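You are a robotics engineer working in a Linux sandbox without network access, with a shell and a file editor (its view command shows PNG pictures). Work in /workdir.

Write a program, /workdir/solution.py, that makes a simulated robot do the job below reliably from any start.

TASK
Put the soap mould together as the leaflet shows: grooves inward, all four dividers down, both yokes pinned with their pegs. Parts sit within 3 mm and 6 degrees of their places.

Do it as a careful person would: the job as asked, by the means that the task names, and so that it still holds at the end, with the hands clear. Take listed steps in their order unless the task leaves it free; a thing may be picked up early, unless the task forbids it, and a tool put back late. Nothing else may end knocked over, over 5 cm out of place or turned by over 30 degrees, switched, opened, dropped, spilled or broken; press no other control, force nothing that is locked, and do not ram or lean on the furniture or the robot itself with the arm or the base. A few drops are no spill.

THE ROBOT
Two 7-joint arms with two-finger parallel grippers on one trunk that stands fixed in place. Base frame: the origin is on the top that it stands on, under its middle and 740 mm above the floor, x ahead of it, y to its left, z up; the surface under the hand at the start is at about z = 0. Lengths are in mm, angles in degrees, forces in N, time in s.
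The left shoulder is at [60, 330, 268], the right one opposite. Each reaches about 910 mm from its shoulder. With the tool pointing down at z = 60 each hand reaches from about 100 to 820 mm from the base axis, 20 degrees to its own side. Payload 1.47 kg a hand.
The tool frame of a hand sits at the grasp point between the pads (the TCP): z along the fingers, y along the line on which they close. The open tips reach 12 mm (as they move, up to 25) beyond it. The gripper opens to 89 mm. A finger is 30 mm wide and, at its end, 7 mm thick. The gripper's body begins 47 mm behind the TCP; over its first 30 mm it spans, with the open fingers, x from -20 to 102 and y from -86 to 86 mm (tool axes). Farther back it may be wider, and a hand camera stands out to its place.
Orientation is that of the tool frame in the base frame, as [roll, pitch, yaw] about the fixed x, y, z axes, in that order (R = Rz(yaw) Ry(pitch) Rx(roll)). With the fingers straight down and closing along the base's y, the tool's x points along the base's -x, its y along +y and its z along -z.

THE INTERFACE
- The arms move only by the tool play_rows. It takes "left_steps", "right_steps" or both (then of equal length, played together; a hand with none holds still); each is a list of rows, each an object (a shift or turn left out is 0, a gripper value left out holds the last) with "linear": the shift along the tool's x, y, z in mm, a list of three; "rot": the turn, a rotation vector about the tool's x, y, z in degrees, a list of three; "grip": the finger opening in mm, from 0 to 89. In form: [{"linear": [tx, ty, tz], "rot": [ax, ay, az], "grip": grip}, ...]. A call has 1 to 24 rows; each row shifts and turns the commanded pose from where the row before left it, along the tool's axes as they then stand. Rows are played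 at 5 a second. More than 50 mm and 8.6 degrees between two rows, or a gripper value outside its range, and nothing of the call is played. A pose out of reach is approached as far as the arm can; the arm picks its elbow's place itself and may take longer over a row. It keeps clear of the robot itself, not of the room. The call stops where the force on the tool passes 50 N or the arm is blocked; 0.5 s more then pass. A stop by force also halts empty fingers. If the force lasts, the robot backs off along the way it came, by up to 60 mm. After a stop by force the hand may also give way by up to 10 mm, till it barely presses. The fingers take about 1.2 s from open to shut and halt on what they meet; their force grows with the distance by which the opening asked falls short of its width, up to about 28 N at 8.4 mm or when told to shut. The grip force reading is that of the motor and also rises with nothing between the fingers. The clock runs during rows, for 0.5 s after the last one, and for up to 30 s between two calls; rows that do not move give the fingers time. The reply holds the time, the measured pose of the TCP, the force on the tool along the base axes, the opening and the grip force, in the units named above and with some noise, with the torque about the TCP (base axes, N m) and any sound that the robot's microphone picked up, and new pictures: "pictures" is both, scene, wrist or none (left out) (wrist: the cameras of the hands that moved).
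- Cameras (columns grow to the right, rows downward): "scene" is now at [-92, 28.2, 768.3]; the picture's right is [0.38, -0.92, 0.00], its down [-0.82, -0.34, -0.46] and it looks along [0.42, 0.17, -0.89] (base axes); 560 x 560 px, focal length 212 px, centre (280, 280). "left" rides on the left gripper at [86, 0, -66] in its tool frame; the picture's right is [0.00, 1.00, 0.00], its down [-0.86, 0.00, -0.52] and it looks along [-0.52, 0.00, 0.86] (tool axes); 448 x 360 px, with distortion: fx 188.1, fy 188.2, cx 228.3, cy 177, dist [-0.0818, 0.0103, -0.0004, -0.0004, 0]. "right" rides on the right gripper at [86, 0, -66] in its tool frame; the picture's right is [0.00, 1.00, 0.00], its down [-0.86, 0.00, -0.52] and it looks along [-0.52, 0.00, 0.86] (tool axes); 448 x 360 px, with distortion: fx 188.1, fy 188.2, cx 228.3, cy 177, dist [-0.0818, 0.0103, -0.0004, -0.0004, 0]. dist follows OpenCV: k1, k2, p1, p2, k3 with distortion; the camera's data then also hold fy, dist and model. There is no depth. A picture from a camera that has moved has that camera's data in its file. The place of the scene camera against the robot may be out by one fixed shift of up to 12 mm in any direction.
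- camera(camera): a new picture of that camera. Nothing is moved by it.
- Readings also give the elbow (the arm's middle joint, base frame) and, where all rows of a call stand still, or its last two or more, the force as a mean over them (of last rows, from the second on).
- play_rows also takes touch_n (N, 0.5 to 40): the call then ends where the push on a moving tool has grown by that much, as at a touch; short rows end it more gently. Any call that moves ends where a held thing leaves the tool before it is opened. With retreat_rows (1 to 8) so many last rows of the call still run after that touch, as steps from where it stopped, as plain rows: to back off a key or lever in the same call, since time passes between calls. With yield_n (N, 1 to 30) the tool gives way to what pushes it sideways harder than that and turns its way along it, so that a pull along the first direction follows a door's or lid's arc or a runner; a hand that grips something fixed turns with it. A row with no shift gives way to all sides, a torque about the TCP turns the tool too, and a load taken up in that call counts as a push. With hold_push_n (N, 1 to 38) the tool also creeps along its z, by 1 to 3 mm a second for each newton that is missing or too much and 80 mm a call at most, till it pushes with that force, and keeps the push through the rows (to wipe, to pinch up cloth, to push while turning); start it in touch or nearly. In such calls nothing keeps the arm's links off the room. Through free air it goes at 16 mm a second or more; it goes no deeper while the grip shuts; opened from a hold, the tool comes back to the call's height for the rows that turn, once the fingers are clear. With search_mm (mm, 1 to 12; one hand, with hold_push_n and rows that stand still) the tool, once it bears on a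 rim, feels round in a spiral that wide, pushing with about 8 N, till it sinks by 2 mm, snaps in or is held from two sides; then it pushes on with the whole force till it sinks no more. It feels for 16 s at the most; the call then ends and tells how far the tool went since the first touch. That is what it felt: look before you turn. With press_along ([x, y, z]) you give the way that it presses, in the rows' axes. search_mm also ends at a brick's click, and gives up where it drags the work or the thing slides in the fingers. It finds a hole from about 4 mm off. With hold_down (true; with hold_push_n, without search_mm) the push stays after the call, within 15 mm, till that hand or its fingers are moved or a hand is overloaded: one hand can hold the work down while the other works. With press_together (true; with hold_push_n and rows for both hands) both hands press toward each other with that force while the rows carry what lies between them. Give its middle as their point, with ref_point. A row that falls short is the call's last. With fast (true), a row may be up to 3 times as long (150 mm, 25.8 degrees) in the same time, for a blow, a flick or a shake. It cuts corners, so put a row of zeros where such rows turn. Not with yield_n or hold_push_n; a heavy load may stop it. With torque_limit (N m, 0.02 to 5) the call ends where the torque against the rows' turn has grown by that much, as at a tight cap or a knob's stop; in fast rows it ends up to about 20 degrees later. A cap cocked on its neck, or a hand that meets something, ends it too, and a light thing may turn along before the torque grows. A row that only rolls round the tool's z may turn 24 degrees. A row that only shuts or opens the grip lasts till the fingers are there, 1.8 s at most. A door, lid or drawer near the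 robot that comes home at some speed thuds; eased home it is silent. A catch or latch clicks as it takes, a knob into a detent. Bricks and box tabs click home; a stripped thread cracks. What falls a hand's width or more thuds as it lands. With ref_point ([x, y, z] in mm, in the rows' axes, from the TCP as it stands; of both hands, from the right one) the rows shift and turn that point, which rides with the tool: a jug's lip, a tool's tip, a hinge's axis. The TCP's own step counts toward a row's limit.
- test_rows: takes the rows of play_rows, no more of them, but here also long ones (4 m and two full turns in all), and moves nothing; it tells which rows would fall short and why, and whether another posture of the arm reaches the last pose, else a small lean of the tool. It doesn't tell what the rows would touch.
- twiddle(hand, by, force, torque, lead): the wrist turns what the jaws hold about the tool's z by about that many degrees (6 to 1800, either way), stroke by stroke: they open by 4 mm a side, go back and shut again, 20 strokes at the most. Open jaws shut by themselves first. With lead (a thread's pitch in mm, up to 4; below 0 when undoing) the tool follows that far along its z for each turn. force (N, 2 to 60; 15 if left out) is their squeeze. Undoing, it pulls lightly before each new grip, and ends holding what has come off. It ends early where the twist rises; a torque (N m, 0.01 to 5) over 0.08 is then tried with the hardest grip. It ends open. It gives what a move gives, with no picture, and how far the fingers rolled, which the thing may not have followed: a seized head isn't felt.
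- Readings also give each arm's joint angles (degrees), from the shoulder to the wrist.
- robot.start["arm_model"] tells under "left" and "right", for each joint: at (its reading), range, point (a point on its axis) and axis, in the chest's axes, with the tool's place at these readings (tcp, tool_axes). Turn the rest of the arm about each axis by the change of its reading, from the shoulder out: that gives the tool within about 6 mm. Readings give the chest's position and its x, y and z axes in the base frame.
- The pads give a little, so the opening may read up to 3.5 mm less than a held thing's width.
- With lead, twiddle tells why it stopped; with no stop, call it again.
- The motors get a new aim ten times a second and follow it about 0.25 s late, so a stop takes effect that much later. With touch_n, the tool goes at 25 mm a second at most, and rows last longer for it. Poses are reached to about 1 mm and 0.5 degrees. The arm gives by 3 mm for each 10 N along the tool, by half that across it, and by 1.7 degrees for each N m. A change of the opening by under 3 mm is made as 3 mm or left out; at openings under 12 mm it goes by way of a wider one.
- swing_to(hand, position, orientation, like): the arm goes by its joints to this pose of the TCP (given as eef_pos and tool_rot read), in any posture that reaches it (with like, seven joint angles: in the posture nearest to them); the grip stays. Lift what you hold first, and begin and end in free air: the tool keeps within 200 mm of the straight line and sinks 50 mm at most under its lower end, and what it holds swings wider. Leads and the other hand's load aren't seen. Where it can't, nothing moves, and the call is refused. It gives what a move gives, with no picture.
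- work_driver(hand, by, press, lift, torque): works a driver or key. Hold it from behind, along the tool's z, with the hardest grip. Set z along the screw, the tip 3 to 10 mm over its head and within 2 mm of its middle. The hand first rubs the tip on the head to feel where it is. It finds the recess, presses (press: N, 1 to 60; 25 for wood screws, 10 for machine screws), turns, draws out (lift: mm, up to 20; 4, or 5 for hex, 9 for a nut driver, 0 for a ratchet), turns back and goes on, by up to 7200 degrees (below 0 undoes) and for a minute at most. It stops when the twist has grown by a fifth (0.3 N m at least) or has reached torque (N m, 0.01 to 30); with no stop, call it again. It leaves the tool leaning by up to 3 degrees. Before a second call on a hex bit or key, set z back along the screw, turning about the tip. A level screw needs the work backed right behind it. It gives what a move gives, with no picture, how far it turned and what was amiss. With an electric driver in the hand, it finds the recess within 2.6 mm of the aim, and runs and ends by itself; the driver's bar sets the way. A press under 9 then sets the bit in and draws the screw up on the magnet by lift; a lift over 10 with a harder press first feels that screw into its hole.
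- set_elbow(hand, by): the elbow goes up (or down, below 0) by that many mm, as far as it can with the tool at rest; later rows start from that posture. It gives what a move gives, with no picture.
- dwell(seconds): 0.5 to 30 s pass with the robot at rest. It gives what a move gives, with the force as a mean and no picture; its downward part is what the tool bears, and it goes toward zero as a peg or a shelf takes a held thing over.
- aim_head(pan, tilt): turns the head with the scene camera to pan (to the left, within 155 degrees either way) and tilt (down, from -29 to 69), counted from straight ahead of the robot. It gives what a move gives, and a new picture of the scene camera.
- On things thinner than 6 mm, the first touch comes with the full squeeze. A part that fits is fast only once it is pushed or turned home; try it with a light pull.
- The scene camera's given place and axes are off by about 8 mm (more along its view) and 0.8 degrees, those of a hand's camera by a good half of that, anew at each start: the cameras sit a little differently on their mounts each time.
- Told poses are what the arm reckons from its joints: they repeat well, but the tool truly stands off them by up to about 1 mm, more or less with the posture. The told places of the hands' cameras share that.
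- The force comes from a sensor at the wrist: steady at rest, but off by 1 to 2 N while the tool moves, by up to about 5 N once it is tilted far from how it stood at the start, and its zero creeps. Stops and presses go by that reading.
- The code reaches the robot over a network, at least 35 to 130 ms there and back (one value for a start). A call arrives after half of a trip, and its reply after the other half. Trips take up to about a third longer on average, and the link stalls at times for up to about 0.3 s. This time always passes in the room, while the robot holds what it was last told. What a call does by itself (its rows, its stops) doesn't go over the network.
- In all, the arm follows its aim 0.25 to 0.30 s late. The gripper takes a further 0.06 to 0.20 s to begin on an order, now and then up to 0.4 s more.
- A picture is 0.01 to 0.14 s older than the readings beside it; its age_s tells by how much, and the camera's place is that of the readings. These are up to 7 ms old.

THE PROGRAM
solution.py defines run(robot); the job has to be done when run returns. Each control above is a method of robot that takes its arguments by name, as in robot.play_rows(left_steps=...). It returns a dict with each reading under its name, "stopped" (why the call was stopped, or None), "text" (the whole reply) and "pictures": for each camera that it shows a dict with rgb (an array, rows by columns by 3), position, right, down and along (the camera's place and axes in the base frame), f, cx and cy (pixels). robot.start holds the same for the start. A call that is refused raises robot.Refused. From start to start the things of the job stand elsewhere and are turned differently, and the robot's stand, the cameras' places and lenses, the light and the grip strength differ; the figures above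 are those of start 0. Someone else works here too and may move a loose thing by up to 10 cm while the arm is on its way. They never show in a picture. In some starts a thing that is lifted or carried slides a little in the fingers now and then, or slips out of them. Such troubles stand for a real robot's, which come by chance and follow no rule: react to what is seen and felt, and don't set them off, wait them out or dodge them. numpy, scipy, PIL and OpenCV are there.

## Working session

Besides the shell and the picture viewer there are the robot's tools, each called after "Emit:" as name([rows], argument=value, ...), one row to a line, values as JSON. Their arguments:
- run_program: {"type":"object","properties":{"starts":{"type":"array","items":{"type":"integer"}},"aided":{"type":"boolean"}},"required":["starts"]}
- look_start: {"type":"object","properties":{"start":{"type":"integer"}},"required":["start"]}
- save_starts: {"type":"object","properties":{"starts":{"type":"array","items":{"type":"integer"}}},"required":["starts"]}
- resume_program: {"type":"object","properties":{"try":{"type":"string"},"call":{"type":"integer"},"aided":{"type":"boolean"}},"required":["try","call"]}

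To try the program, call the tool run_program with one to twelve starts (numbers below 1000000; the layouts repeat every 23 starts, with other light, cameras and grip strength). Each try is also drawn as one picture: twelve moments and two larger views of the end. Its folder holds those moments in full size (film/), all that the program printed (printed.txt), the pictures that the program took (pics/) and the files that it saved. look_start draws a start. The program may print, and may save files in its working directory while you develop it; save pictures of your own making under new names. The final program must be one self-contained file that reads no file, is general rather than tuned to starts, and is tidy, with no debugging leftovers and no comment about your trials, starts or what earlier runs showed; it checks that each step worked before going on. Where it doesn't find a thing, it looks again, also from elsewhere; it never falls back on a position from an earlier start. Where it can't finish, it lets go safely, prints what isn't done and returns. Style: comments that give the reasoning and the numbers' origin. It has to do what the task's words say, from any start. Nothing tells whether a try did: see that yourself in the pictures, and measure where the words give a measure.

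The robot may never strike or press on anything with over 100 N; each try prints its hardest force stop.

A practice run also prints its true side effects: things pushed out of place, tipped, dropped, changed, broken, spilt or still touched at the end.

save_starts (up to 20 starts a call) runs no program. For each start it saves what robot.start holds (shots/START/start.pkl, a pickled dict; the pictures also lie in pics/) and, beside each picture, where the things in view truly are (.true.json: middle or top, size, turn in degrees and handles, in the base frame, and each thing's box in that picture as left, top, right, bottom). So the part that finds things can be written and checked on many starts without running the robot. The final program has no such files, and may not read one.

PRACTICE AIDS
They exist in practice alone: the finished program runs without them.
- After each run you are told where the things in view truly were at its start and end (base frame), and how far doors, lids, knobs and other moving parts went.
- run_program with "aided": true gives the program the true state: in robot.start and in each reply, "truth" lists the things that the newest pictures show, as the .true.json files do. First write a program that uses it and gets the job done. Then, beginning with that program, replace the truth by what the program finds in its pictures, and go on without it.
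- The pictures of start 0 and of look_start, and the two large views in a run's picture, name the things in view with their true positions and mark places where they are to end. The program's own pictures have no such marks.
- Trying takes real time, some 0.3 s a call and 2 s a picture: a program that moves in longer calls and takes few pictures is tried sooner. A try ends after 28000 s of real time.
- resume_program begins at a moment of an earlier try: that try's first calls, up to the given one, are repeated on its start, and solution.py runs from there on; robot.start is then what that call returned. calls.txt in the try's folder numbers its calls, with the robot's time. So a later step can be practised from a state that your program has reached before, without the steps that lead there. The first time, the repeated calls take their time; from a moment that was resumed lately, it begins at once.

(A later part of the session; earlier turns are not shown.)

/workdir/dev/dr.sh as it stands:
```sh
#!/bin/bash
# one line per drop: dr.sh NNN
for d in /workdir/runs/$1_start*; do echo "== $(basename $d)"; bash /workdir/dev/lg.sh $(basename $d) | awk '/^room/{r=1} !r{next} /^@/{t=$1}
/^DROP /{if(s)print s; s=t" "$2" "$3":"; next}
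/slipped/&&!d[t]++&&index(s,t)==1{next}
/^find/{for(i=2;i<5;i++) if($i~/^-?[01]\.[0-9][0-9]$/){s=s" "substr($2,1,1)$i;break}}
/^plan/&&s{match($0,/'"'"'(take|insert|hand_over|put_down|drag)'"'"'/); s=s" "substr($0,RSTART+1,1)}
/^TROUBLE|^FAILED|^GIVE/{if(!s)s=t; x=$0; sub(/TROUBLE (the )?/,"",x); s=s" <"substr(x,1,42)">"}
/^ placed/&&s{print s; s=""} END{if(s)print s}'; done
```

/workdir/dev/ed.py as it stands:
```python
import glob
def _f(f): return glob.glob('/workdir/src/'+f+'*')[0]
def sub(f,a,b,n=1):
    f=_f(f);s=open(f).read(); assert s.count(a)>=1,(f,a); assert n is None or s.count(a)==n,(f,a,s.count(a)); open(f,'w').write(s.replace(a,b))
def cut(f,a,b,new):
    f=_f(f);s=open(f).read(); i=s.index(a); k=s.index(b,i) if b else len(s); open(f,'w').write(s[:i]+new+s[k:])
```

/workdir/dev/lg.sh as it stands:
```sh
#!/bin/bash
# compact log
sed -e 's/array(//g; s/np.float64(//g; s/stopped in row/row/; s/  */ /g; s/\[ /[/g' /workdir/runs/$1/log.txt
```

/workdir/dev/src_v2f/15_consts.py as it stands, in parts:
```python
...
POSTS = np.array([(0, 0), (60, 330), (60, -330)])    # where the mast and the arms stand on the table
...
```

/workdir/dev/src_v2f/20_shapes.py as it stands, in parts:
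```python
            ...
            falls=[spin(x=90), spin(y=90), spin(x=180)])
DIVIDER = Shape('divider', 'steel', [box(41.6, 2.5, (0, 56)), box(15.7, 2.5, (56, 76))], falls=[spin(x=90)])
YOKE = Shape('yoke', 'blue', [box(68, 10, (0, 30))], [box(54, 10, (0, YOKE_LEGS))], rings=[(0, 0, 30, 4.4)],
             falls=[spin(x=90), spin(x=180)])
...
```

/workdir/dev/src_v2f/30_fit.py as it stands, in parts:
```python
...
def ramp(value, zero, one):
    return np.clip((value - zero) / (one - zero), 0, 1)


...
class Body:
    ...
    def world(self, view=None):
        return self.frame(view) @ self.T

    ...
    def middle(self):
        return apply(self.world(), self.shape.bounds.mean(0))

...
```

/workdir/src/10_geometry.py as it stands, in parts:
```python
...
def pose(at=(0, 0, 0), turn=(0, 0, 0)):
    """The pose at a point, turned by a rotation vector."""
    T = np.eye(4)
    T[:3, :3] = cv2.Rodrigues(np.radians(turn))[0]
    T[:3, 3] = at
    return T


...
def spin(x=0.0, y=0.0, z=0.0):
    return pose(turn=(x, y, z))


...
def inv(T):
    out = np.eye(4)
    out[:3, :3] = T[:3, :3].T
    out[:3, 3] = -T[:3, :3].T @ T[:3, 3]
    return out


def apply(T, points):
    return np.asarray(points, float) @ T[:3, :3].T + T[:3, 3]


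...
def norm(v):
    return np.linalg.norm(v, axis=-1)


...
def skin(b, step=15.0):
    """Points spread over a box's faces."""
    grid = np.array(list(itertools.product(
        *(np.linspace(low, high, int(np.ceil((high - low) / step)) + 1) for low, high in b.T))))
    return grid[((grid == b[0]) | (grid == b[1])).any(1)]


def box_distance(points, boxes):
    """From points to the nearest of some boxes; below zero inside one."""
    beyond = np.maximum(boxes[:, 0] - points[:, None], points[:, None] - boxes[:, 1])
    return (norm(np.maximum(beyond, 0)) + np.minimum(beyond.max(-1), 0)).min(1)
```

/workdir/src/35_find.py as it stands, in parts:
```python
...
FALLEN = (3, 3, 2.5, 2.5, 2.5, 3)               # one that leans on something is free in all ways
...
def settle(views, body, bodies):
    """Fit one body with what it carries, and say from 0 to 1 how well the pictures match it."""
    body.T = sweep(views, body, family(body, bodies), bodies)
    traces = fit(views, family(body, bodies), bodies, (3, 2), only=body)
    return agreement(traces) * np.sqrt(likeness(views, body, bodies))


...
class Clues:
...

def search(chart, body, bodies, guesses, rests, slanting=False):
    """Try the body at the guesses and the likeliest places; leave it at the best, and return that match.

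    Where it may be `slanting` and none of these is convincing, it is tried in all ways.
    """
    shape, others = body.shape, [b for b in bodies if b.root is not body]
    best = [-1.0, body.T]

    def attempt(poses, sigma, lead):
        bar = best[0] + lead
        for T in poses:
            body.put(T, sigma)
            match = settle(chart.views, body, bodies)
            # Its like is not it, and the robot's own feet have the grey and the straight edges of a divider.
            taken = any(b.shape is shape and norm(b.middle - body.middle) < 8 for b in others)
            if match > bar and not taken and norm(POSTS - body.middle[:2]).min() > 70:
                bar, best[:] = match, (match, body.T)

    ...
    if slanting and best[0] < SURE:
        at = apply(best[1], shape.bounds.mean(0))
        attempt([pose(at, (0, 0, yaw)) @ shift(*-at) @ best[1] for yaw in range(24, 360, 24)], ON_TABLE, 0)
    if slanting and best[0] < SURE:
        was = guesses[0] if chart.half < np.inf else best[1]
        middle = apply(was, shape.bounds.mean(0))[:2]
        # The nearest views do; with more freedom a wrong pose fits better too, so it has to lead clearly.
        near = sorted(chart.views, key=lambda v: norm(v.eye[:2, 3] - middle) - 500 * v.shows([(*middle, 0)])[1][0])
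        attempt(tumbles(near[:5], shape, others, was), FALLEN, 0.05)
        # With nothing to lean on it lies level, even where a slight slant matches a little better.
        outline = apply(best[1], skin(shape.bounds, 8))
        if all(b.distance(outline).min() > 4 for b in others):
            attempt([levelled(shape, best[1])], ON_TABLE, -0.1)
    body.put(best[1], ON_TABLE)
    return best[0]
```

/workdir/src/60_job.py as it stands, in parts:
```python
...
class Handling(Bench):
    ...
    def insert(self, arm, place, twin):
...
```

Emit:
run_program(starts=[1,12,10,3,16,20], aided=true)

```text
start 1: the program ran to its end; ended at 1659 s after 827 calls; force stops 0; side effects: mould divider was dropped, not set down; mould divider was dropped, not set down; picture: runs/051_start1/film.png
truly, at the start (base frame, mm): mould base middle [231.0, -118.0, 10.0], turned -176.0 degrees; grooved side middle [282.0, 299.0, 33.0], turned 79.0 degrees; end block middle [402.0, 275.0, 28.0], turned 105.0 degrees; blue yoke middle [432.0, 124.0, 15.0], turned 3.0 degrees; grooved side middle [247.0, -408.0, 33.0], turned -90.0 degrees; end block middle [165.0, 137.0, 28.0], turned -86.0 degrees; blue yoke middle [460.0, 419.0, 15.0], turned -25.0 degrees; locking peg middle [499.0, -363.0, 25.0], turned 5.0 degrees; divider middle [350.0, -299.0, 42.0], turned -89.0 degrees; divider middle [350.0, -349.0, 42.0], turned -89.0 degrees; divider middle [351.0, -399.0, 42.0], turned -89.0 degrees; divider middle [351.0, -449.0, 42.0], turned -89.0 degrees; leaflet middle [606.0, -106.0, 133.0], turned -94.0 degrees; divider holder middle [351.0, -404.0, 9.0], turned -89.0 degrees
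truly, at the end (base frame, mm): mould base middle [230.0, -114.0, 10.0], turned -176.0 degrees; grooved side middle [227.0, -68.0, 44.0], turned 4.0 degrees; end block middle [334.0, -108.0, 48.0], turned 3.0 degrees; blue yoke middle [334.0, -107.0, 76.0], turned 4.0 degrees; locking peg middle [126.0, -121.0, 86.0], turned -122.0 degrees; grooved side middle [233.0, -159.0, 44.0], turned -176.0 degrees; end block middle [126.0, -121.0, 48.0], turned -177.0 degrees; blue yoke middle [126.0, -121.0, 76.0], turned 4.0 degrees; locking peg middle [334.0, -108.0, 86.0], turned -142.0 degrees; divider middle [250.0, -113.0, 58.0], turned 3.0 degrees; divider middle [172.0, -118.0, 58.0], turned -177.0 degrees; divider middle [211.0, -115.0, 58.0], turned -177.0 degrees; divider middle [288.0, -110.0, 58.0], turned -177.0 degrees; soap pot middle [630.0, 440.0, 65.0], turned -82.0 degrees
Trying again: the divider has slipped out of the fingers.
Trying again: the divider has slipped out of the fingers.
Trying again: the divider has slipped out of the fingers.
Trying again: the divider has slipped out of the fingers.
Trying again: the divider was not handed over: the fingers missed it.
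Trying again: the divider was not handed over: the fingers missed it.
Trying again: the divider was not handed over: the fingers missed it.
Trying again: the divider was not handed over: the fingers missed it.
Trying again: the divider did not go down.
Trying again: the divider did not go down.
Trying again: something is in the way of the divider.
Trying again: the divider has slipped out of the fingers.
Trying again: the yoke has slipped out of the fingers.
Trying again: the fingers did not get hold of the yoke.
The mould is put together.

start 12: the program ran to its end; ended at 2148 s after 1012 calls; force stops 0; side effects: none; picture: runs/051_start12/film.png
truly, at the start (base frame, mm): mould base middle [291.0, 316.0, 10.0], turned 93.0 degrees; grooved side middle [235.0, 638.0, 33.0], turned 82.0 degrees; end block middle [355.0, 730.0, 28.0], turned 4.0 degrees; blue yoke middle [390.0, 609.0, 15.0], turned -98.0 degrees; locking peg middle [540.0, 73.0, 25.0], turned 166.0 degrees; grooved side middle [148.0, 93.0, 33.0], turned -75.0 degrees; end block middle [130.0, 464.0, 28.0], turned 95.0 degrees; blue yoke middle [414.0, 807.0, 15.0], turned -19.0 degrees; locking peg middle [201.0, -116.0, 25.0], turned 180.0 degrees; divider middle [316.0, 100.0, 42.0], turned -91.0 degrees; divider middle [316.0, 50.0, 42.0], turned -91.0 degrees; divider middle [315.0, 0.0, 42.0], turned -91.0 degrees; divider middle [315.0, -50.0, 42.0], turned -91.0 degrees; divider holder middle [315.0, -5.0, 9.0], turned -91.0 degrees; leaflet middle [638.0, 320.0, 133.0], turned -85.0 degrees
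truly, at the end (base frame, mm): mould base middle [295.0, 315.0, 10.0], turned 93.0 degrees; grooved side middle [340.0, 317.0, 44.0], turned -87.0 degrees; end block middle [300.0, 211.0, 48.0], turned -87.0 degrees; blue yoke middle [299.0, 212.0, 76.0], turned -87.0 degrees; locking peg middle [291.0, 418.0, 86.0], turned 131.0 degrees; grooved side middle [249.0, 313.0, 44.0], turned 93.0 degrees; end block middle [290.0, 419.0, 48.0], turned 93.0 degrees; blue yoke middle [290.0, 419.0, 76.0], turned -87.0 degrees; locking peg middle [299.0, 211.0, 86.0], turned 108.0 degrees; divider middle [292.0, 373.0, 58.0], turned 93.0 degrees; divider middle [589.0, 60.0, 42.0], turned -88.0 degrees; divider middle [296.0, 295.0, 58.0], turned -87.0 degrees; divider middle [297.0, 256.0, 58.0], turned -87.0 degrees; leaflet middle [638.0, 320.0, 133.0], turned -85.0 degrees
Trying again: the grooved side has slipped out of the fingers.
Trying again: the divider has slipped out of the fingers.
Trying again: the divider has slipped out of the fingers.
Trying again: the divider has slipped out of the fingers.
Trying again: the divider has slipped out of the fingers.
Trying again: the divider has slipped out of the fingers.
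Trying again: the divider does not show where it was.
Trying again: the divider has slipped out of the fingers.
Trying again: the yoke has slipped out of the fingers.
Trying again: the yoke has slipped out of the fingers.
Trying again: the peg does not show where it was.
Trying again: the peg has slipped out of the fingers.
The mould is put together.

start 10: the program ran to its end; ended at 1359 s after 675 calls; force stops 0; side effects: none; picture: runs/051_start10/film.png
truly, at the start (base frame, mm): mould base middle [275.0, -64.0, 10.0], turned -150.0 degrees; grooved side middle [235.0, 240.0, 33.0], turned 90.0 degrees; end block middle [493.0, 151.0, 28.0], turned -68.0 degrees; blue yoke middle [106.0, 104.0, 15.0], turned -92.0 degrees; locking peg middle [444.0, -331.0, 25.0], turned -132.0 degrees; grooved side middle [189.0, -350.0, 33.0], turned -106.0 degrees; end block middle [461.0, 341.0, 28.0], turned -9.0 degrees; blue yoke middle [387.0, 220.0, 15.0], turned -37.0 degrees; locking peg middle [392.0, -614.0, 25.0], turned 75.0 degrees; divider middle [350.0, -264.0, 42.0], turned -89.0 degrees; divider middle [351.0, -314.0, 42.0], turned -89.0 degrees; divider middle [352.0, -364.0, 42.0], turned -89.0 degrees; divider middle [353.0, -414.0, 42.0], turned -89.0 degrees; leaflet middle [625.0, -146.0, 133.0], turned -91.0 degrees; divider holder middle [352.0, -369.0, 9.0], turned -89.0 degrees
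truly, at the end (base frame, mm): mould base middle [268.0, -68.0, 10.0], turned -150.0 degrees; grooved side middle [290.0, -107.0, 44.0], turned -150.0 degrees; end block middle [359.0, -17.0, 48.0], turned 30.0 degrees; blue yoke middle [177.0, -120.0, 76.0], turned -150.0 degrees; locking peg middle [178.0, -120.0, 86.0], turned 76.0 degrees; grooved side middle [246.0, -28.0, 44.0], turned 30.0 degrees; end block middle [178.0, -120.0, 48.0], turned 30.0 degrees; blue yoke middle [359.0, -17.0, 76.0], turned -150.0 degrees; locking peg middle [359.0, -17.0, 86.0], turned 93.0 degrees; divider middle [285.0, -58.0, 58.0], turned 30.0 degrees; divider middle [251.0, -77.0, 58.0], turned 30.0 degrees; divider middle [491.0, -348.0, 40.0], turned -85.0 degrees; divider middle [319.0, -39.0, 58.0], turned -151.0 degrees; leaflet middle [626.0, -146.0, 133.0], turned -91.0 degrees; divider holder middle [352.0, -369.0, 9.0], turned -89.0 degrees
Trying again: the divider has slipped out of the fingers.
Trying again: the divider has slipped out of the fingers.
Trying again: the divider has slipped out of the fingers.
Trying again: the divider has slipped out of the fingers.
Trying again: the divider has slipped out of the fingers.
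Trying again: the fingers did not get hold of the divider.
Trying again: the divider has slipped out of the fingers.
The mould is put together.

start 3: the program ran to its end; ended at 2369 s after 1116 calls; force stops 1, the hardest at 50 N; side effects: mould divider was dropped, not set down; mould divider was dropped, not set down; picture: runs/051_start3/film.png
truly, at the start (base frame, mm): mould base middle [287.0, 132.0, 10.0], turned -90.0 degrees; grooved side middle [237.0, 452.0, 33.0], turned 98.0 degrees; end block middle [154.0, 127.0, 28.0], turned 42.0 degrees; blue yoke middle [415.0, 397.0, 15.0], turned 106.0 degrees; locking peg middle [205.0, -253.0, 25.0], turned 168.0 degrees; grooved side middle [127.0, -116.0, 33.0], turned -70.0 degrees; end block middle [405.0, 262.0, 28.0], turned -169.0 degrees; blue yoke middle [413.0, 527.0, 15.0], turned 93.0 degrees; locking peg middle [443.0, -261.0, 25.0], turned -174.0 degrees; divider middle [336.0, -102.0, 42.0], turned -92.0 degrees; divider middle [334.0, -152.0, 42.0], turned -92.0 degrees; divider middle [332.0, -202.0, 42.0], turned -92.0 degrees; divider middle [330.0, -252.0, 42.0], turned -92.0 degrees; leaflet middle [619.0, 178.0, 133.0], turned -92.0 degrees; soap pot middle [630.0, 590.0, 65.0], turned -82.0 degrees; divider holder middle [332.0, -207.0, 9.0], turned -92.0 degrees
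truly, at the end (base frame, mm): mould base middle [289.0, 131.0, 10.0], turned -90.0 degrees; grooved side middle [334.0, 131.0, 44.0], turned -90.0 degrees; end block middle [289.0, 235.0, 48.0], turned 89.0 degrees; blue yoke middle [288.0, 27.0, 76.0], turned 90.0 degrees; locking peg middle [288.0, 235.0, 86.0], turned -126.0 degrees; grooved side middle [243.0, 131.0, 44.0], turned 90.0 degrees; end block middle [288.0, 27.0, 48.0], turned 90.0 degrees; blue yoke middle [289.0, 235.0, 76.0], turned -90.0 degrees; locking peg middle [288.0, 27.0, 86.0], turned 52.0 degrees; divider middle [288.0, 112.0, 58.0], turned 89.0 degrees; divider middle [289.0, 190.0, 58.0], turned 90.0 degrees; divider middle [290.0, 150.0, 58.0], turned 90.0 degrees; divider middle [289.0, 73.0, 58.0], turned -90.0 degrees; divider holder middle [324.0, -215.0, 9.0], turned -90.0 degrees; leaflet middle [619.0, 178.0, 133.0], turned -92.0 degrees
Trying again: the grooved side did not go down.
Trying again: the divider has slipped out of the fingers.
Trying again: the divider has slipped out of the fingers.
Trying again: the divider has slipped out of the fingers.
Trying again: the divider has slipped out of the fingers.
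Trying again: the divider has slipped out of the fingers.
Trying again: the divider has slipped out of the fingers.
Trying again: the divider has slipped out of the fingers.
Trying again: something is in the way of the divider.
Trying again: something is in the way of the divider.
Trying again: something is in the way of the divider.
Trying again: the peg does not show where it was.
Trying again: the fingers did not get hold of the peg.
Trying again: the peg does not show where it was.
Trying again: the peg was not handed over: the fingers missed it.
Trying again: the peg was not handed over: the fingers missed it.
Trying again: something is in the way of the peg.
Trying again: the fingers did not get hold of the peg.
Trying again: the fingers did not get hold of the peg.
Trying again: the peg does not show where it was.
The mould is put together.

start 16: the program ran to its end; ended at 1680 s after 790 calls; force stops 0; side effects: mould divider was dropped, not set down; mould divider was dropped, not set down; mould divider was dropped, not set down; picture: runs/051_start16/film.png
truly, at the start (base frame, mm): mould base middle [296.0, 276.0, 10.0], turned 160.0 degrees; grooved side middle [234.0, 663.0, 33.0], turned 83.0 degrees; end block middle [309.0, 458.0, 28.0], turned 142.0 degrees; blue yoke middle [403.0, 811.0, 15.0], turned -43.0 degrees; locking peg middle [79.0, 97.0, 25.0], turned 127.0 degrees; grooved side middle [222.0, 6.0, 33.0], turned -87.0 degrees; end block middle [332.0, 610.0, 28.0], turned 149.0 degrees; locking peg middle [508.0, 102.0, 25.0], turned 32.0 degrees; divider middle [351.0, 66.0, 42.0], turned -97.0 degrees; divider middle [345.0, 16.0, 42.0], turned -97.0 degrees; divider middle [339.0, -33.0, 42.0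], turned -97.0 degrees; divider middle [333.0, -83.0, 42.0], turned -97.0 degrees; divider holder middle [338.0, -38.0, 9.0], turned -97.0 degrees; leaflet middle [611.0, 347.0, 133.0], turned -90.0 degrees
truly, at the end (base frame, mm): mould base middle [297.0, 277.0, 10.0], turned 160.0 degrees; grooved side middle [313.0, 319.0, 44.0], turned -20.0 degrees; end block middle [200.0, 313.0, 48.0], turned 160.0 degrees; blue yoke middle [394.0, 240.0, 76.0], turned -20.0 degrees; locking peg middle [200.0, 313.0, 86.0], turned 166.0 degrees; grooved side middle [281.0, 233.0, 44.0], turned 160.0 degrees; end block middle [394.0, 240.0, 48.0], turned 160.0 degrees; blue yoke middle [200.0, 313.0, 76.0], turned -20.0 degrees; locking peg middle [394.0, 240.0, 86.0], turned 58.0 degrees; divider middle [315.0, 270.0, 58.0], turned 160.0 degrees; divider middle [616.0, 32.0, 42.0], turned -88.0 degrees; divider middle [279.0, 283.0, 58.0], turned -20.0 degrees; divider middle [352.0, 256.0, 58.0], turned 160.0 degrees; divider holder middle [341.0, -35.0, 9.0], turned -94.0 degrees; leaflet middle [611.0, 347.0, 133.0], turned -90.0 degrees
Trying again: the end block has slipped out of the fingers.
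Trying again: the divider has slipped out of the fingers.
Trying again: the divider has slipped out of the fingers.
Trying again: the divider has slipped out of the fingers.
Trying again: the divider has slipped out of the fingers.
Trying again: the divider does not show where it was.
Trying again: the divider has slipped out of the fingers.
Trying again: the divider has slipped out of the fingers.
The mould is put together.

start 20: the program ran to its end; ended at 1973 s after 953 calls; force stops 0; side effects: none; picture: runs/051_start20/film.png
truly, at the start (base frame, mm): mould base middle [337.0, 6.0, 10.0], turned -117.0 degrees; grooved side middle [236.0, 367.0, 33.0], turned 86.0 degrees; end block middle [337.0, 314.0, 28.0], turned -94.0 degrees; blue yoke middle [99.0, 147.0, 15.0], turned -147.0 degrees; locking peg middle [161.0, -342.0, 9.0], turned 94.0 degrees; grooved side middle [231.0, -360.0, 33.0], turned -98.0 degrees; end block middle [320.0, 231.0, 28.0], turned 89.0 degrees; blue yoke middle [359.0, 426.0, 15.0], turned 88.0 degrees; locking peg middle [416.0, -432.0, 25.0], turned -103.0 degrees; divider middle [338.0, -202.0, 42.0], turned -88.0 degrees; divider middle [339.0, -252.0, 42.0], turned -88.0 degrees; divider middle [341.0, -302.0, 42.0], turned -88.0 degrees; divider middle [343.0, -352.0, 42.0], turned -88.0 degrees; leaflet middle [601.0, 90.0, 133.0], turned -87.0 degrees; divider holder middle [341.0, -307.0, 9.0], turned -88.0 degrees
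truly, at the end (base frame, mm): mould base middle [338.0, 15.0, 10.0], turned -117.0 degrees; grooved side middle [379.0, -6.0, 44.0], turned -116.0 degrees; end block middle [384.0, 108.0, 48.0], turned -117.0 degrees; blue yoke middle [292.0, -78.0, 76.0], turned 63.0 degrees; locking peg middle [291.0, -78.0, 86.0], turned -1.0 degrees; grooved side middle [298.0, 35.0, 44.0], turned 64.0 degrees; end block middle [292.0, -78.0, 48.0], turned 63.0 degrees; blue yoke middle [384.0, 108.0, 76.0], turned 64.0 degrees; locking peg middle [383.0, 108.0, 86.0], turned -151.0 degrees; divider middle [347.0, 32.0, 58.0], turned -117.0 degrees; divider middle [364.0, 67.0, 58.0], turned -117.0 degrees; divider middle [312.0, -38.0, 58.0], turned -117.0 degrees; divider middle [329.0, -3.0, 58.0], turned -117.0 degrees; leaflet middle [601.0, 90.0, 133.0], turned -87.0 degrees; soap pot middle [630.0, 490.0, 65.0], turned -82.0 degrees
Trying again: the grooved side has slipped out of the fingers.
Trying again: the end block has slipped out of the fingers.
Trying again: the end block has slipped out of the fingers.
Trying again: the divider has slipped out of the fingers.
Trying again: the divider has slipped out of the fingers.
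Trying again: the divider has slipped out of the fingers.
Trying again: the divider holder does not show where it was.
Trying again: the divider has slipped out of the fingers.
Trying again: the divider has slipped out of the fingers.
Trying again: the divider has slipped out of the fingers.
Trying again: the divider has slipped out of the fingers.
Trying again: the divider has slipped out of the fingers.
Trying again: the peg has slipped out of the fingers.
Trying again: the fingers did not get hold of the peg.
The mould is put together.
```

```bash
cd /workdir; bash dev/dr.sh 051 | cut -c1-220
```

```text
== 051_start1
@304.1 lift divider: d0.67 t
@358.9 lift divider: d0.86 t i
@461.1 lift divider: d0.52 d0.76 t
@523.6 lift divider: d0.58 d0.71 t h <divider was not handed over: the fingers m> h <divider was not handed over: the fingers m> h <divider was not handed over: the fingers m> h <divider was not handed over: the fingers 
@983.5 lift divider: d0.83 t h i
@1324.8 lift yoke: y0.87 t <fingers did not get hold of the yoke> y0.91 t h i
== 051_start10
@314.3 lift divider: d0.83 t
@363.3 lift divider: d0.86 t h i
@519.0 lift divider: d0.80 t
@570.1 lift divider: d0.85 t i
@700.2 lift divider: d0.56 d0.47 t <fingers did not get hold of the divider> d0.79 t
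@832.8 lift divider: d0.25 d0.25 d0.22 d0.37 d0.54 t i
@1141.6 <FAILED no arm can get at the divider> t i
== 051_start12
@60.4 lift grooved: g0.77 t i
@363.2 lift divider: d0.87 t
@438.3 lift divider: d0.94 t h i
@635.5 lift divider: d0.88 t
@717.9 lift divider: d0.83 t i
@869.2 lift divider: d0.76 t p t <divider does not show where it was> d0.92 t h i
@1182.2 lift divider: d0.36 d0.31 d0.36 d0.71 p <FAILED no arm can get at the divider> t
@1372.0 lift yoke: y0.92 t h i
@1521.0 lift yoke: y0.87 t p t h i
@1732.4 <peg does not show where it was> p0.66 t
@1791.5 lift peg: p0.67 t h i
== 051_start16
@264.9 lift end: e0.86 t i
@362.6 lift divider: d0.89 t
@431.4 lift divider: d0.67 t i
@585.7 lift divider: d0.86 t
@665.2 lift divider: d0.86 t <divider does not show where it was> d0.86 t i
@881.4 lift divider: d0.81 t
@965.7 lift divider: d0.39 d0.36 d0.33 d0.35 d0.35 d0.34 d0.42 d0.83 t i
@1488.7 <FAILED no arm can get at the divider> t i
== 051_start20
@62.3 lift grooved: g0.79 t h i
@282.0 lift end: e0.80 t h i
@422.6 lift end: e0.80 t p t i
@585.3 lift divider: d0.64 t
@640.1 lift divider: d0.79 t <divider has slipped out of the fingers> d0.85 t i
@843.0 <divider holder does not show where it was> d0.72
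 d0.74 t
@898.7 lift divider: d0.80 t
@948.5 lift divider: d0.64 t i
@1068.2 lift divider: d0.68 t
@1118.6 lift divider: d0.90 t h i
@1304.7 lift divider: d0.96 t h i
@1554.1 <peg has slipped out of the fingers> p0.78 t i
@1698.2 <fingers did not get hold of the peg> p0.66 t p t h i
== 051_start3
@109.4 <grooved side did not go down> p g0.77 t i
@417.7 lift divider: d0.62 t
@490.8 lift divider: d0.70 t i
@600.2 lift divider: d0.85 t
@661.3 lift divider: d0.60 d0.82 t i
@818.1 lift divider: d0.66 t
@870.2 lift divider: d0.93 t h i
@1062.1 lift divider: d0.87 t p <something is in the way of the divider> p <something is in the way of the divider> p <something is in the way of the divider> p d0.93 t h i
@1422.7 <peg does not show where it was> p0.61 p0.61 t <fingers did not get hold of the peg> p0.68 t h i
@1682.4 <peg does not show where it was> p0.63 t h <peg was not handed over: the fingers misse> h <peg was not handed over: the fingers misse> p <something is in the way of the peg> p p0.55 p0.63 t <fingers did not get h
```

```bash
cd /workdir; for a in 10:832:1145 12:1182:1375 16:965:1490; do IFS=: read s t0 t1 <<< $a; echo == $s; bash dev/lg.sh 051_start$s | awk -v a=$t0 -v b=$t1 '/^@/{t=substr($1,2)+0} t>=a-30&&t<=b' | grep -E "^(@|find|plan|DROP|TROUBLE|FAILED|put|grip|NOWAY)" | cut -c1-150; done; cat dev/tru.py
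```

```text
== 10
@810.8
find divider 0.79 [369.81 -363.8 13.48] 2.53 [0.21 -0.12 0.97] 4
@832.8
plan divider 2.92 ('left', 'take', [353.35, -355.02, 88.13]), [0.21, -0.11, -0.97]), -177.4703867486209)) 3s
grip 4.80 [0. -0.3 0.2] [0.02 -0.04 0.02 -0.11 0.03 -0.06]
DROP lift divider [351.8 -353.9 223. ]
TROUBLE the divider has slipped out of the fingers
@868.8
find divider 0.25 [353.05 -364.4 5.65] -178.18 [0. 0. 1.] 4
find divider 0.25 [482.92 -348.12 0. ] 6.32 [0. -0. 1.] 6
find divider 0.22 [483.4 -347.94 0.01] -173.46 [-0. 0. 1.] 10
find divider 0.37 [-2.42 72.23 0. ] 171.50 [-0. -0. 1.] 12
find divider 0.54 [766.7 124.69 7.95] 79.44 [-0.2 -0.69 0.7 ] 20
@1057.4
plan divider 6.72 ('right', 'take', [352.04, -422.74, 81.28]), [-0.01, 0.12, -0.99]), -179.15448436044653)) 2s
grip 4.80 [0. 0.3 0.7] [-0.23 -0.44 0.28 0.01 -0.04 0.08]
@1100.0
plan divider 1.02 ('right', 'insert', [318.34, -38.43, 98.64]), [0., -0., -1.]), 119.89944081195215)) 0s
@1141.6
plan divider inf None 2s
FAILED no arm can get at the divider
== 12
@1182.2
plan divider 2.75 ('left', 'take', [315.2 , 50.15, 80.47]), [0., -0., -1.]), 179.23038194752647)) 1s
grip 4.80 [0.1 -0.1 0.3] [0.37 -0.37 -0.06 0.03 -0.15 0.08]
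DROP lift divider [314.93 50.17 196.31]
TROUBLE the divider has slipped out of the fingers
@1208.0
find divider 0.36 [377.62 99.04 6.67] 88.09 [-0.06 -0.55 0.84] 4
find divider 0.31 [377.68 101.21 6.66] 87.49 [-0.06 -0.55 0.84] 6
find divider 0.36 [370.66 97.26 12.85] -100.49 [-0. 1. 0.03] 10
find divider 0.71 [324.01 41.87 12.89] 179.30 [-0. 1. 0.03] 12
@1360.0
plan divider inf None 3s
FAILED no arm can get at the divider
@1372.0
plan yoke 1.83 ('left', 'take', [390.33, 609.88, 42.35]), [0., 0., -1.]), -8.382576770868049)) 1s
grip 20.00 [0.4 -0.4 0.3] [-0.02 0.07 -0.02 0.01 0.11 0.04]
DROP lift yoke [389.92 609.13 181.35]
TROUBLE the yoke has slipped out of the fingers
== 16
@965.7
plan divider 2.96 ('right', 'take', [351.5 , 27.63, 88.23]), [0.22, -0.11, -0.97]), 176.43441726287392)) 8s
grip 4.90 [0.5 -0.8 0.6] [-0.06 -0.09 -0.39 -0.15 -0.07 -0.11]
DROP lift divider [350.46 27.79 166.27]
TROUBLE the divider has slipped out of the fingers
@1004.0
find divider 0.39 [397.49 -98.97 3.1 ] -93.87 [0. 0.36 0.93] 4
find divider 0.36 [397.93 -92.58 3.07] -93.82 [0. 0.36 0.93] 6
find divider 0.33 [397.69 -98.1 3.05] -93.77 [0. 0.36 0.93] 10
find divider 0.35 [397.61 -97.62 2.99] -93.79 [0. 0.36 0.93] 12
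find divider 0.35 [398.02 -90.98 2.98] -93.84 [0. 0.36 0.93] 20
find divider 0.34 [398.07 -90.85 2.89] -93.77 [0. 0.36 0.93] 22
find divider 0.42 [720.77 387.47 0. ] 89.00 [-0. 0. 1.] 30
find divider 0.83 [721.11 370.31 74.14] -83.17 [-0.41 -0.27 -0.87] 32
@1399.4
plan divider 2.69 ('left', 'take', [340.42, -30.03, 81.46]), [0.01, -0. , -1. ]), -5.457557139702558)) 2s
grip 4.90 [-0.7 -0.8 -0.3] [-0.32 0.18 -0.27 0.05 0.06 0.1 ]
@1449.4
plan divider 1.39 ('left', 'insert', [278.69, 282.37, 97. ]), [0., -0., -1.]), 69.86869681630375)) 0s
@1488.7
plan divider inf None 2s
FAILED no arm can get at the divider
import sys,pickle
L=pickle.load(open('/workdir/runs/%s/looks.pkl'%sys.argv[1],'rb'));t0,t1=map(float,sys.argv[2:4]);seen=[]
for p,h,o,e,hue,tr,tm in L:
    new=[(x['name'].split()[-1],x['centre'],x['yaw'],x['tilt'],x['foot_top_z']) for x in tr or []]
    new=[n for n in new if n not in seen];seen+=new
    if t0<=tm<=t1 and new: print('%.0f'%tm,h[0],' | '.join('%s %d,%d,%d y%d t%d z%d'%(n,*c,y,t,f[0]) for n,c,y,t,f in new))
```

```bash
cd /workdir; cat > dev/seg.sh <<'E'
#!/bin/bash
# seg.sh RUN t0 t1
bash /workdir/dev/lg.sh $1 | awk -v a=$2 -v b=$3 '/^@/{t=substr($1,2)+0} t>=a&&t<=b' | grep -vE "marks|^ k0[0-9]*$|^ k1[0-9]*$|^ base" | sed -E 's/([0-9]\.[0-9]{2})[0-9]+/\1/g' | cut -c1-${4:-150}
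E
bash dev/seg.sh 051_start1 523 985; python dev/tru.py 051_start1 540 985 | cut -c1-200
```

```text
@523.6
plan divider 5.49 ('right', 'take', [364.7 , -352.79, 87.69]), [-0.41, 0.02, -0.91]), -2.09)) 4s
check divider 0.72 [-1.23 -0.28 0.01 0. 0. 0.24]
grip 4.70 [-0.8 1.7 0.1] [0.29 -0.27 -0.96 -0.1 0.11 0.1 ]
DROP lift divider [363.51 -353.03 163.46]
TROUBLE the divider has slipped out of the fingers
@562.6
find divider 0.58 [354.09 -358.25 7.97] -1.88 [-0.03 0.57 0.82] 4
find divider 0.71 [354.5 -390.58 54.33] 177.70 [0.01 0.72 -0.69] 6
@600.5
plan divider 37.49 ('right', 'take', [354.92, -377.32, 40.84]), [-0.01, 0. , -1. ]), -92.30)) 4s
check divider 0.73 [-0.21 -0.13 -0.03 -0. 0. 0.26]
feel None [0.18 -0.47 -5.31 0.22 0.09 -0.24] 1.86
grip 83.70 [-0.4 1. 0.7] [0.38 -0.27 -0.91 0.21 -0.01 0.06]
@633.1
plan divider 31.32 ('right', 'hand_over', [329.63, -26.76, 269.34]), [-0.02, 0.9 , -0.43]), -94.14)) 1s
over 0.57 [1. 0.61 1.73 0.45 0.3 0.07] None k026
grip 0.00 [-0.9 2.4 -0.2] [0.09 1.35 0.57 0.1 -0.2 -0.21]
TROUBLE the divider was not handed over: the fingers missed it
@657.5
plan divider 51.36 ('right', 'hand_over', [329.63, 73.24, 269.34]), [-0.02, 0.9 , -0.43]), -94.14)) 2s
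over 0.56 [0.88 -0.18 1.1 0.66 0.37 0.18] None k027
grip 0.00 [-1.3 2.2 0.5] [0.08 1.76 0.64 0.01 -0.02 0.12]
TROUBLE the divider was not handed over: the fingers missed it
@679.7
plan divider 71.40 ('right', 'hand_over', [329.63, -126.76, 269.34]), [-0.02, 0.9 , -0.43]), -94.14)) 4s
over 0.43 [2.66 6.77 1.88 -0.11 0.02 -0.1 ] None k028
grip 0.00 [-1.3 -0.2 -0.7] [-0.36 0.96 -0.36 -0.02 -0.2 -0.09]
TROUBLE the divider was not handed over: the fingers missed it
@704.8
plan divider 91.43 ('right', 'hand_over', [399.63, -26.76, 319.34]), [-0.02, 0.9 , -0.43]), -94.14)) 3s
over 0.49 [3.1 6.49 3.95 0.53 -0.33 -0.17] None k029
grip 0.00 [-1.2 -0.2 -0.6] [-0.47 0.51 0.05 -0.07 -0.08 -0.09]
TROUBLE the divider was not handed over: the fingers missed it
@731.5
plan divider 113.02 ('right', 'hand_over', [334.51, -26.76, 270.33]), [0.18, 0.9 , -0.39]), -48.74)) 4s
over 0.55 [-0.52 -2.21 0.23 0.59 0.55 0.58] None k030
grip 5.30 [-1.5 -0.3 -0.6] [0.51 0.78 -0.05 -0.12 -0.18 -0.04]
 handed [-1.5 -0.1 -0.6] 4.70
@761.0
plan divider 0.92 ('left', 'insert', [288.62, -110.5 , 95.53]), [0., -0., -1.]), -86.37)) 0s
 regard 0.49 [0.02 -0.25 0.35 -0.42 -0.01 0.25]
 regard 0.39 [-0.04 -0.22 0.99 -0.41 -0.03 0.27]
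 push 0.00
 down row 12 (l [-0.2 0.6 0.5] 20.62
TROUBLE the divider did not go down
@803.4
plan divider 1.18 ('left', 'insert', [288.42, -109.68, 94.6 ]), [0.01, 0. , -1. ]), 93.45)) 0s
 regard 0.51 [0.02 -0.02 0.45 -0.08 -0.02 0.04]
 regard 0.46 [0.02 -0.08 0.31 -0.08 -0.01 0.04]
 push 0.00
 down row 12 (l [-0.4 0.1 0.2] 19.72
TROUBLE the divider did not go down
@841.2
plan divider 47.02 ('left', 'put_down', [289.63, 79.74, 77.28]), [-0., 0., -1.]), -150.04)) 2s
put [-0.23 -0.94 18.12 -0.22 0. 0.15] [-0.4 0.7 -0.1]
TROUBLE something is in the way of the divider
@856.2
plan divider 47.03 ('left', 'put_down', [290.37, 80.26, 77.28]), [0., -0., -1.]), 29.95)) 5s
put [0.23 -1.46 17.82 -0.06 0.07 0.05] [-0.6 0.2 0.2]
@871.3
find divider 0.67 [290.17 78.8 73.7 ] 29.94 [0. 0. -1.] 4
@913.5
plan divider 3.18 ('right', 'take', [352.39, -401.6 , 79.4 ]), [0., -0., -1.]), 177.62)) 1s
check divider holder 0.78 [-0.38 0.06 -0.04 -0.01 0. -0.03]
grip 4.70 [0. 0.8 0.2] [-0.56 0.06 0.2 -0.03 0.15 -0.05]
@943.8
plan divider 0.99 ('right', 'insert', [210.96, -114.89, 95.15]), [0., 0., -1.]), 93.65)) 0s
 regard 0.42 [0.08 0.27 2.04 -0.1 0.04 -0.06]
 regard 0.43 [0.06 0.11 1.98 -0.05 0.03 -0.2 ]
 push 0.50
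 down None [0.5 0.5 0.7] 2.91
 placed divider 0.92 [19.43 0.54 20.01] [0.01 0. -0.03] height 0.06
@983.5
plan divider 7.10 ('right', 'take', [347.69, -451.77, 82.4 ]), [0.26, -0.01, -0.97]), 177.61)) 1s
check divider 0.82 [-0.23 0.25 -0. -0. -0. -0.09]
grip 4.70 [0.3 0.6 -0.1] [-0.03 -0.39 -0.01 0.12 0.09 -0.1 ]
DROP lift divider [347.43 -451.51 144.19]
TROUBLE the divider has slipped out of the fingers
568 r divider 355,-377,42 y-92 t47 z14 | divider 352,-406,42 y-92 t7 z4
647 l divider 330,-29,271 y96 t110 z254
669 l divider 330,71,272 y95 t110 z254
694 l divider 330,-129,271 y95 t112 z253
721 l divider 400,-29,321 y96 t112 z303
750 l divider 334,-28,272 y44 t110 z239
770 l divider 290,-110,138 y4 t179 z100
776 l divider 289,-109,107 y3 t179 z69
810 l block 127,-121,48 y-176 t0 z20 | divider 288,-110,137 y-177 t180 z99
815 l divider 289,-110,107 y-177 t180 z69
```

```bash
cd /workdir; bash dev/seg.sh 051_start3 1062 1250 | grep -v regard; python dev/tru.py 051_start3 1062 1250 | cut -c1-200;  bash dev/seg.sh 051_start3 1422 1500;  bash dev/seg.sh 051_start3 1682 2300 | grep -v regard; python dev/tru.py 051_start3 400 2300 | grep peg | cut -c1-200
```

```text
@1062.1
plan divider 2.42 ('right', 'take', [329.44, -196.6 , 81.59]), [0., -0., -1.]), -1.57)) 1s
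check divider 0.45 [1.65 -12.05 -0. 0. -0. 1.35]
grip 4.80 [0.7 -1.3 0.4] [0.19 -0.03 0.3 -0.22 0.14 0.04]
DROP lift divider [331.11 -208.67 229.32]
TROUBLE the divider has slipped out of the fingers
@1086.3
find divider 0.87 [126.88 -253. 11.8 ] 61.83 [-0.2 0.98 0.04] 4
@1124.5
plan divider 72.25 ('right', 'take', [163.81, -263.51, 24.64]), [-0.21, -0.46, -0.87]), 61.08)) 22s
check divider 0.64 [0.21 0.72 0.01 -0. 0. 0.88]
feel row 14 (r [0.71 0.16 -4.82 0.13 0.24 0.05] 4.18
grip 76.00 [0.7 0.5 1.7] [0.61 0.26 -0.62 0.13 0.24 0.05]
@1174.1
plan divider 64.20 ('right', 'put_down', [455.2 , -437. , 14.87]), [-0.27, -0.16, -0.95]), 29.99)) 2s
put [0.1 -0.1 43.93 -0.08 -0.05 -0.07] [0.8 0.5 -0.2]
TROUBLE something is in the way of the divider
@1185.3
plan divider 64.25 ('right', 'put_down', [444.8 , -443. , 14.87]), [0.27, 0.16, -0.95]), -150.0)) 1s
put [0.2 -0.2 43.23 -0.08 -0.05 -0.03] [0.3 0.1 -0.8]
TROUBLE something is in the way of the divider
@1198.8
plan divider 65.65 ('right', 'put_down', [173. , -114.8 , 14.87]), [-0.16, -0.27, -0.95]), 59.99)) 0s
put [0.6 1. 42.13 0.13 -0.18 -0.07] [0.9 0.1 0.5]
TROUBLE something is in the way of the divider
@1210.0
plan divider 65.05 ('right', 'put_down', [447. , -434.8 , 14.87]), [0.16, -0.27, -0.95]), 119.99)) 0s
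put [0.6 0.7 41.63 0.13 0.18 -0.23] [0.3 0.4 0.3]
@1221.8
find divider 0.93 [410.14 -447.04 2.63] 120.15 [0. 1. 0.] 4
@1243.1
plan divider 40.16 ('right', 'take', [445.6 , -426.45, 15. ]), [-0., 0., -1.]), -149.85)) 7s
check divider 0.77 [0.64 0.35 0.1 0. -0. 0.3 ]
feel row 11 (r [0.27 -0.05 -3.5 -0.07 0.1 -0.1 ] 1.86
grip 83.20 [1. 0.3 0. ] [0.37 -0.15 -1.2 -0.16 0.05 -0.1 ]
1062 r divider 289,189,58 y89 t0 z20 | divider 289,73,58 y-91 t0 z20
1099 l peg 142,-297,9 y-45 t88 z-5 | divider 161,-271,12 y-118 t90 z0 | holder 324,-215,9 y-90 t0 z0
1228 r peg 142,-298,9 y-42 t90 z-4 | divider 443,-428,3 y29 t90 z0
@1422.7
plan peg 1.29 ('right', 'take', [442.61, -261.33, 56.94]), [-0., 0., -1.]), 129.03)) 7s
check peg 0.00 [6.35 2.23 0. -0. 0. 0. ]
TROUBLE the peg does not show where it was
@1445.2
find peg 0.61 [456.67 -378.64 8.91] -171.29 [-0. 1. -0.] 4
find peg 0.61 [456.84 -378.27 8.93] -171.60 [0. 1. 0.] 6
@1682.4
plan peg 3.72 ('right', 'take', [205.97, -252.73, 59.97]), [-0.23, -0.12, -0.97]), 28.58)) 5s
check peg 0.36 [-47.54 -33.14 0. 0. 0. 0. ]
TROUBLE the peg does not show where it was
@1700.5
find peg 0.63 [156.19 -279.24 8.92] -40.12 [-0. 1. 0.] 4
@1716.8
plan peg 53.83 ('right', 'take', [157.78, -277.35, 30.51]), [-0.32, -0.38, -0.87]), 49.88)) 10s
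check peg 0.72 [0.36 0.13 0. -0. 0. 0.07]
feel row 10 (r [-0.12 -0.02 -0.96 0. -0. -0.22] 0.51
grip 8.00 [0.8 -0.9 1.4] [-0.42 -0.02 -0.06 0. -0. -0.22]
@1745.2
plan peg 35.66 ('right', 'hand_over', [329.71, -32.08, 271.6 ]), [-0.01, 0.91, -0.42]), -94.35)) 7s
over 0.41 [-0.54 -2.52 -2.42 -0.16 0. -0. ] None k061
grip 0.00 [1.1 -0.7 0.2] [0.62 0.82 0.27 0.13 -0.2 -0.02]
TROUBLE the peg was not handed over: the fingers missed it
@1774.3
plan peg 55.70 ('right', 'hand_over', [329.71, 67.92, 271.6 ]), [-0.01, 0.91, -0.42]), -94.35)) 7s
over 0.40 [-0.83 -2.74 -2.96 -0.09 0.04 -0.05] None k062
grip 0.00 [1.1 -0.5 0.4] [0.37 0.45 0.26 0.12 -0.03 0.03]
TROUBLE the peg was not handed over: the fingers missed it
@1801.1
plan peg 63.43 ('right', 'put_down', [450. , -13.32, 30.44]), [0. , -0.5 , -0.87]), 89.99)) 0s
put [-0.1 -0.68 32.06 0.2 -0.17 -0.1 ] [0.4 -0.5 0.6]
TROUBLE something is in the way of the peg
@1813.8
plan peg 63.34 ('right', 'put_down', [450. , -66.68, 30.44]), [-0. , 0.5 , -0.87]), -90.00)) 0s
put [0.6 0.38 31.36 -0.2 -0.26 0.05] [0.9 -1.1 -2. ]
@1825.8
find peg 0.55 [453.61 -99.75 8.94] -172.76 [-0. 1. 0.] 4
find peg 0.63 [452.36 -99.92 8.97] -174.68 [-0. 1. 0.] 6
@1883.6
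plan peg 44.42 ('left', 'take', [452.03, -96.39, 29.05]), [-0.02, 0.26, -0.97]), -84.68)) 113s
check peg 0.58 [1.34 -0.24 0. 0. -0. 1.05]
feel row 10 (l [-0.17 0.04 -1.45 -0.09 -0.11 -0.02] 0.51
grip 0.00 [0.9 -0.6 0.2] [0.03 -0.26 -0.35 -0.09 -0.11 -0.02]
take peg False [0.03 -0.26 -0.35 -0.09 -0.11 -0.02]
TROUBLE the fingers did not get hold of the peg
@1931.0
find peg 0.58 [415.72 -147.6 8.9 ] 179.11 [-0. 1. 0.] 4
find peg 0.63 [415.62 -147.42 8.91] 178.87 [-0. 1. 0.] 6
@2006.1
plan peg 45.00 ('right', 'take', [415.69, -143.88, 28.99]), [0.01, 0.26, -0.97]), 88.87)) 115s
check peg 0.57 [0.21 -1.13 0. -0. 0. -0.83]
feel row 10 (r [0.02 -0.6 -0.73 -0.1 0. -0.08] 0.51
grip 0.00 [0.6 -2.6 1.2] [1.02 -0.4 3.27 -0.1 0. -0.08]
take peg False [1.02 -0.4 2.07 -0.1 0. -0.08]
TROUBLE the fingers did not get hold of the peg
@2056.1
find peg 0.52 [404.8 -140.45 8.93] 162.10 [-0. 1. 0.] 4
find peg 0.55 [405.23 -140.6 8.94] 162.74 [0. 1. 0.] 6
@2120.2
plan peg 47.54 ('left', 'take', [408.2 , -131.05, 29.37]), [-0., -0., -1.]), 72.74)) 132s
check peg 0.31 [9.53 -2.62 0. -0. -0. 3.37]
TROUBLE the peg does not show where it was
@2166.3
find peg 0.52 [404.69 -140.46 8.92] 162.05 [-0. 1. 0.] 4
find peg 0.54 [405.13 -140.68 8.93] 162.69 [0. 1. 0.] 6
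@2237.2
plan peg 47.72 ('left', 'take', [408.11, -131.13, 29.37]), [-0., 0., -1.]), -107.30)) 165s
check peg 0.70 [1.64 -0.22 0. 0. -0. 1.63]
feel None [0.14 -0.31 -4. 0.05 0.19 -0.08] 0.51
grip 8.00 [1. -0.3 0.5] [0.34 -0.51 -1.8 -0.04 0.22 -0.08]
@2292.7
plan peg 37.86 ('left', 'hand_over', [329.69, 23.76, 271.08]), [-0.03, -0.67, -0.74]), 91.80)) 6s
over 0.58 [-0.42 -2.4 1.32 -0.13 0.06 0.07] None k066
grip 17.60 [2.4 -1.7 -2.7] [-0.07 0.73 0.03 -0.15 -0.01 0.02]
 handed [2. -1.8 -2.6] 17.60
1005 r peg 453,-354,9 y-174 t90 z0 | divider 329,0,272 y-95 t58 z248
1099 l peg 142,-297,9 y-45 t88 z-5 | divider 161,-271,12 y-118 t90 z0 | holder 324,-215,9 y-90 t0 z0
1228 r peg 142,-298,9 y-42 t90 z-4 | divider 443,-428,3 y29 t90 z0
1556 r peg 460,-350,9 y179 t90 z-4
1642 l peg 330,2,269 y-139 t54 z244
1665 l peg 288,26,186 y53 t0 z162
1671 l peg 288,27,127 y53 t0 z102
1682 l yoke 288,27,76 y90 t0 z61 | peg 288,27,86 y52 t0 z61
1763 l peg 328,2,250 y-157 t118 z227
1790 l peg 328,102,249 y-158 t118 z226
1833 r peg 450,-76,9 y-178 t90 z-3
1944 r peg 416,-123,9 y-1 t90 z-3
2063 r peg 414,-118,9 y-14 t90 z-4
```

```bash
cd /workdir/dev; (ONLY=divider OMP_NUM_THREADS=1 python t_rec.py $(cd ../runs; ls -d 051*) > rec_old.out 2>&1); cat > /tmp/e.py <<'E'
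import sys; sys.path.insert(0,'/workdir/dev')
from ed import *
sub('20',"(56, 76))], falls=[spin(x=90)])","(56, 76))],\n                falls=[spin(x=90), spin(y=90)])")
sub('35','''def search(chart''','''def possible(body, others):
    """From 1 down to 0 as the body reaches deeper into other things than a slight error of its pose explains."""
    # Its like is not it, and the robot's own feet have the grey and the straight edges of a divider.
    twin = any(b.shape is body.shape and norm(b.middle - body.middle) < 8 for b in others)
    if twin or norm(POSTS - body.middle[:2]).min() < 70:
        return 0.0
    points = apply(body.world(), np.concatenate([skin(b, 10) for b in body.shape.boxes]))
    return ramp(min(box_distance(apply(inv(b.world()), points), b.shape.boxes).min() for b in others), -8, -3)


def search(chart''')
sub('35','''            match = settle(chart.views, body, bodies)
            # Its like is not it, and the robot's own feet have the grey and the straight edges of a divider.
            taken = any(b.shape is shape and norm(b.middle - body.middle) < 8 for b in others)
            if match > bar and not taken and norm(POSTS - body.middle[:2]).min() > 70:''','''            match = settle(chart.views, body, bodies) * possible(body, [b for b in others if not b.lost])
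            if match > bar:''')
sub('35','''FALLEN, 0.05)
''','''FALLEN, 0.05)
        if shape is DIVIDER:
            # All but its tab matches just as well upside down.
            attempt([best[1] @ pose((0, 0, shape.hull[0, 1, 2]), (0, 180, 0))], FALLEN, 0)
''')
E
python /tmp/e.py; (ONLY=divider OMP_NUM_THREADS=1 python t_rec.py $(cd ../runs; ls -d 051*) > rec_new.out 2>&1); paste rec_old.out <(cut -d' ' -f4- rec_new.out) | column -t
```

```text
bash: column: command not found
```

```bash
cd /workdir/dev; paste rec_old.out <(cut -d' ' -f4- rec_new.out) | sed 's/1_start//; s/divider//; s/tilt//g; s/err//g'
```

```text
1 334  0.67  5  0/7 1s	0.86  2  7/7 9s
1 383  0.86  2  0/0 1s	0.67  2  0/0 2s
1 484  0.52  9  0/10 8s	0.60  27  177/10 8s
1 563  0.67  2  43/47 8s	0.67  2  43/47 8s
1 1008  0.83  None  90/None 1s	0.83  None  90/None 1s
10 341  0.83  2  0/0 1s	0.83  2  0/0 1s
10 387  0.86  2  113/111 8s	0.86  2  113/111 8s
10 547  0.80  1  7/7 9s	0.80  1  7/7 8s
10 605  0.85  1  9/10 8s	0.75  1  9/10 8s
10 730  0.48  12  34/14 8s	0.32  16  93/14 8s
10 869  0.35  19  36/141 8s	0.32  4  8/141 8s
12 393  0.88  1  7/7 9s	0.88  1  7/7 8s
12 473  0.95  1  91/90 8s	0.94  1  90/90 8s
12 670  0.89  1  9/10 9s	0.89  1  9/10 8s
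12 762  0.84  1  11/11 8s	0.83  1  11/11 9s
12 903  0.73  1  44/47 8s	0.73  1  44/47 10s
12 1208  0.37  234  31/90 8s	0.37  233  31/90 8s
16 395  0.79  1  9/10 9s	0.85  1  10/10 12s
16 474  0.58  4  18/13 9s	0.87  1  13/13 12s
16 624  0.86  2  0/0 1s	0.86  2  0/0 2s
16 691  0.86  1  10/10 9s	0.86  1  10/10 10s
16 918  0.82  1  15/15 9s	0.30  8  0/15 11s
16 1004  0.40  276  21/90 8s	0.38  268  21/90 8s
20 610  0.64  5  0/7 2s	0.87  1  7/7 10s
20 663  0.79  1  9/10 8s	0.46  10  26/10 9s
20 727  0.86  0  9/10 8s	0.51  9  26/10 9s
20 925  0.80  1  0/3 1s	0.80  1  0/3 1s
20 979  0.64  4  0/7 2s	0.57  5  21/7 9s
20 1098  0.68  5  0/7 1s	0.87  1  7/7 8s
20 1149  0.91  2  93/94 8s	0.90  1  93/94 9s
20 1323  0.96  2  89/90 9s	0.96  2  89/90 10s
3 449  0.62  5  0/7 2s	0.86  1  8/7 10s
3 521  0.70  5  0/7 1s	0.89  1  7/7 12s
3 626  0.85  1  0/0 1s	0.85  1  0/0 2s
3 686  0.51  6  0/10 8s	0.84  1  10/10 10s
3 843  0.66  4  0/7 1s	0.88  0  7/7 9s
3 903  0.93  1  95/95 8s	0.93  1  95/95 10s
3 1086  0.87  1  89/90 8s	0.87  1  88/90 9s
```

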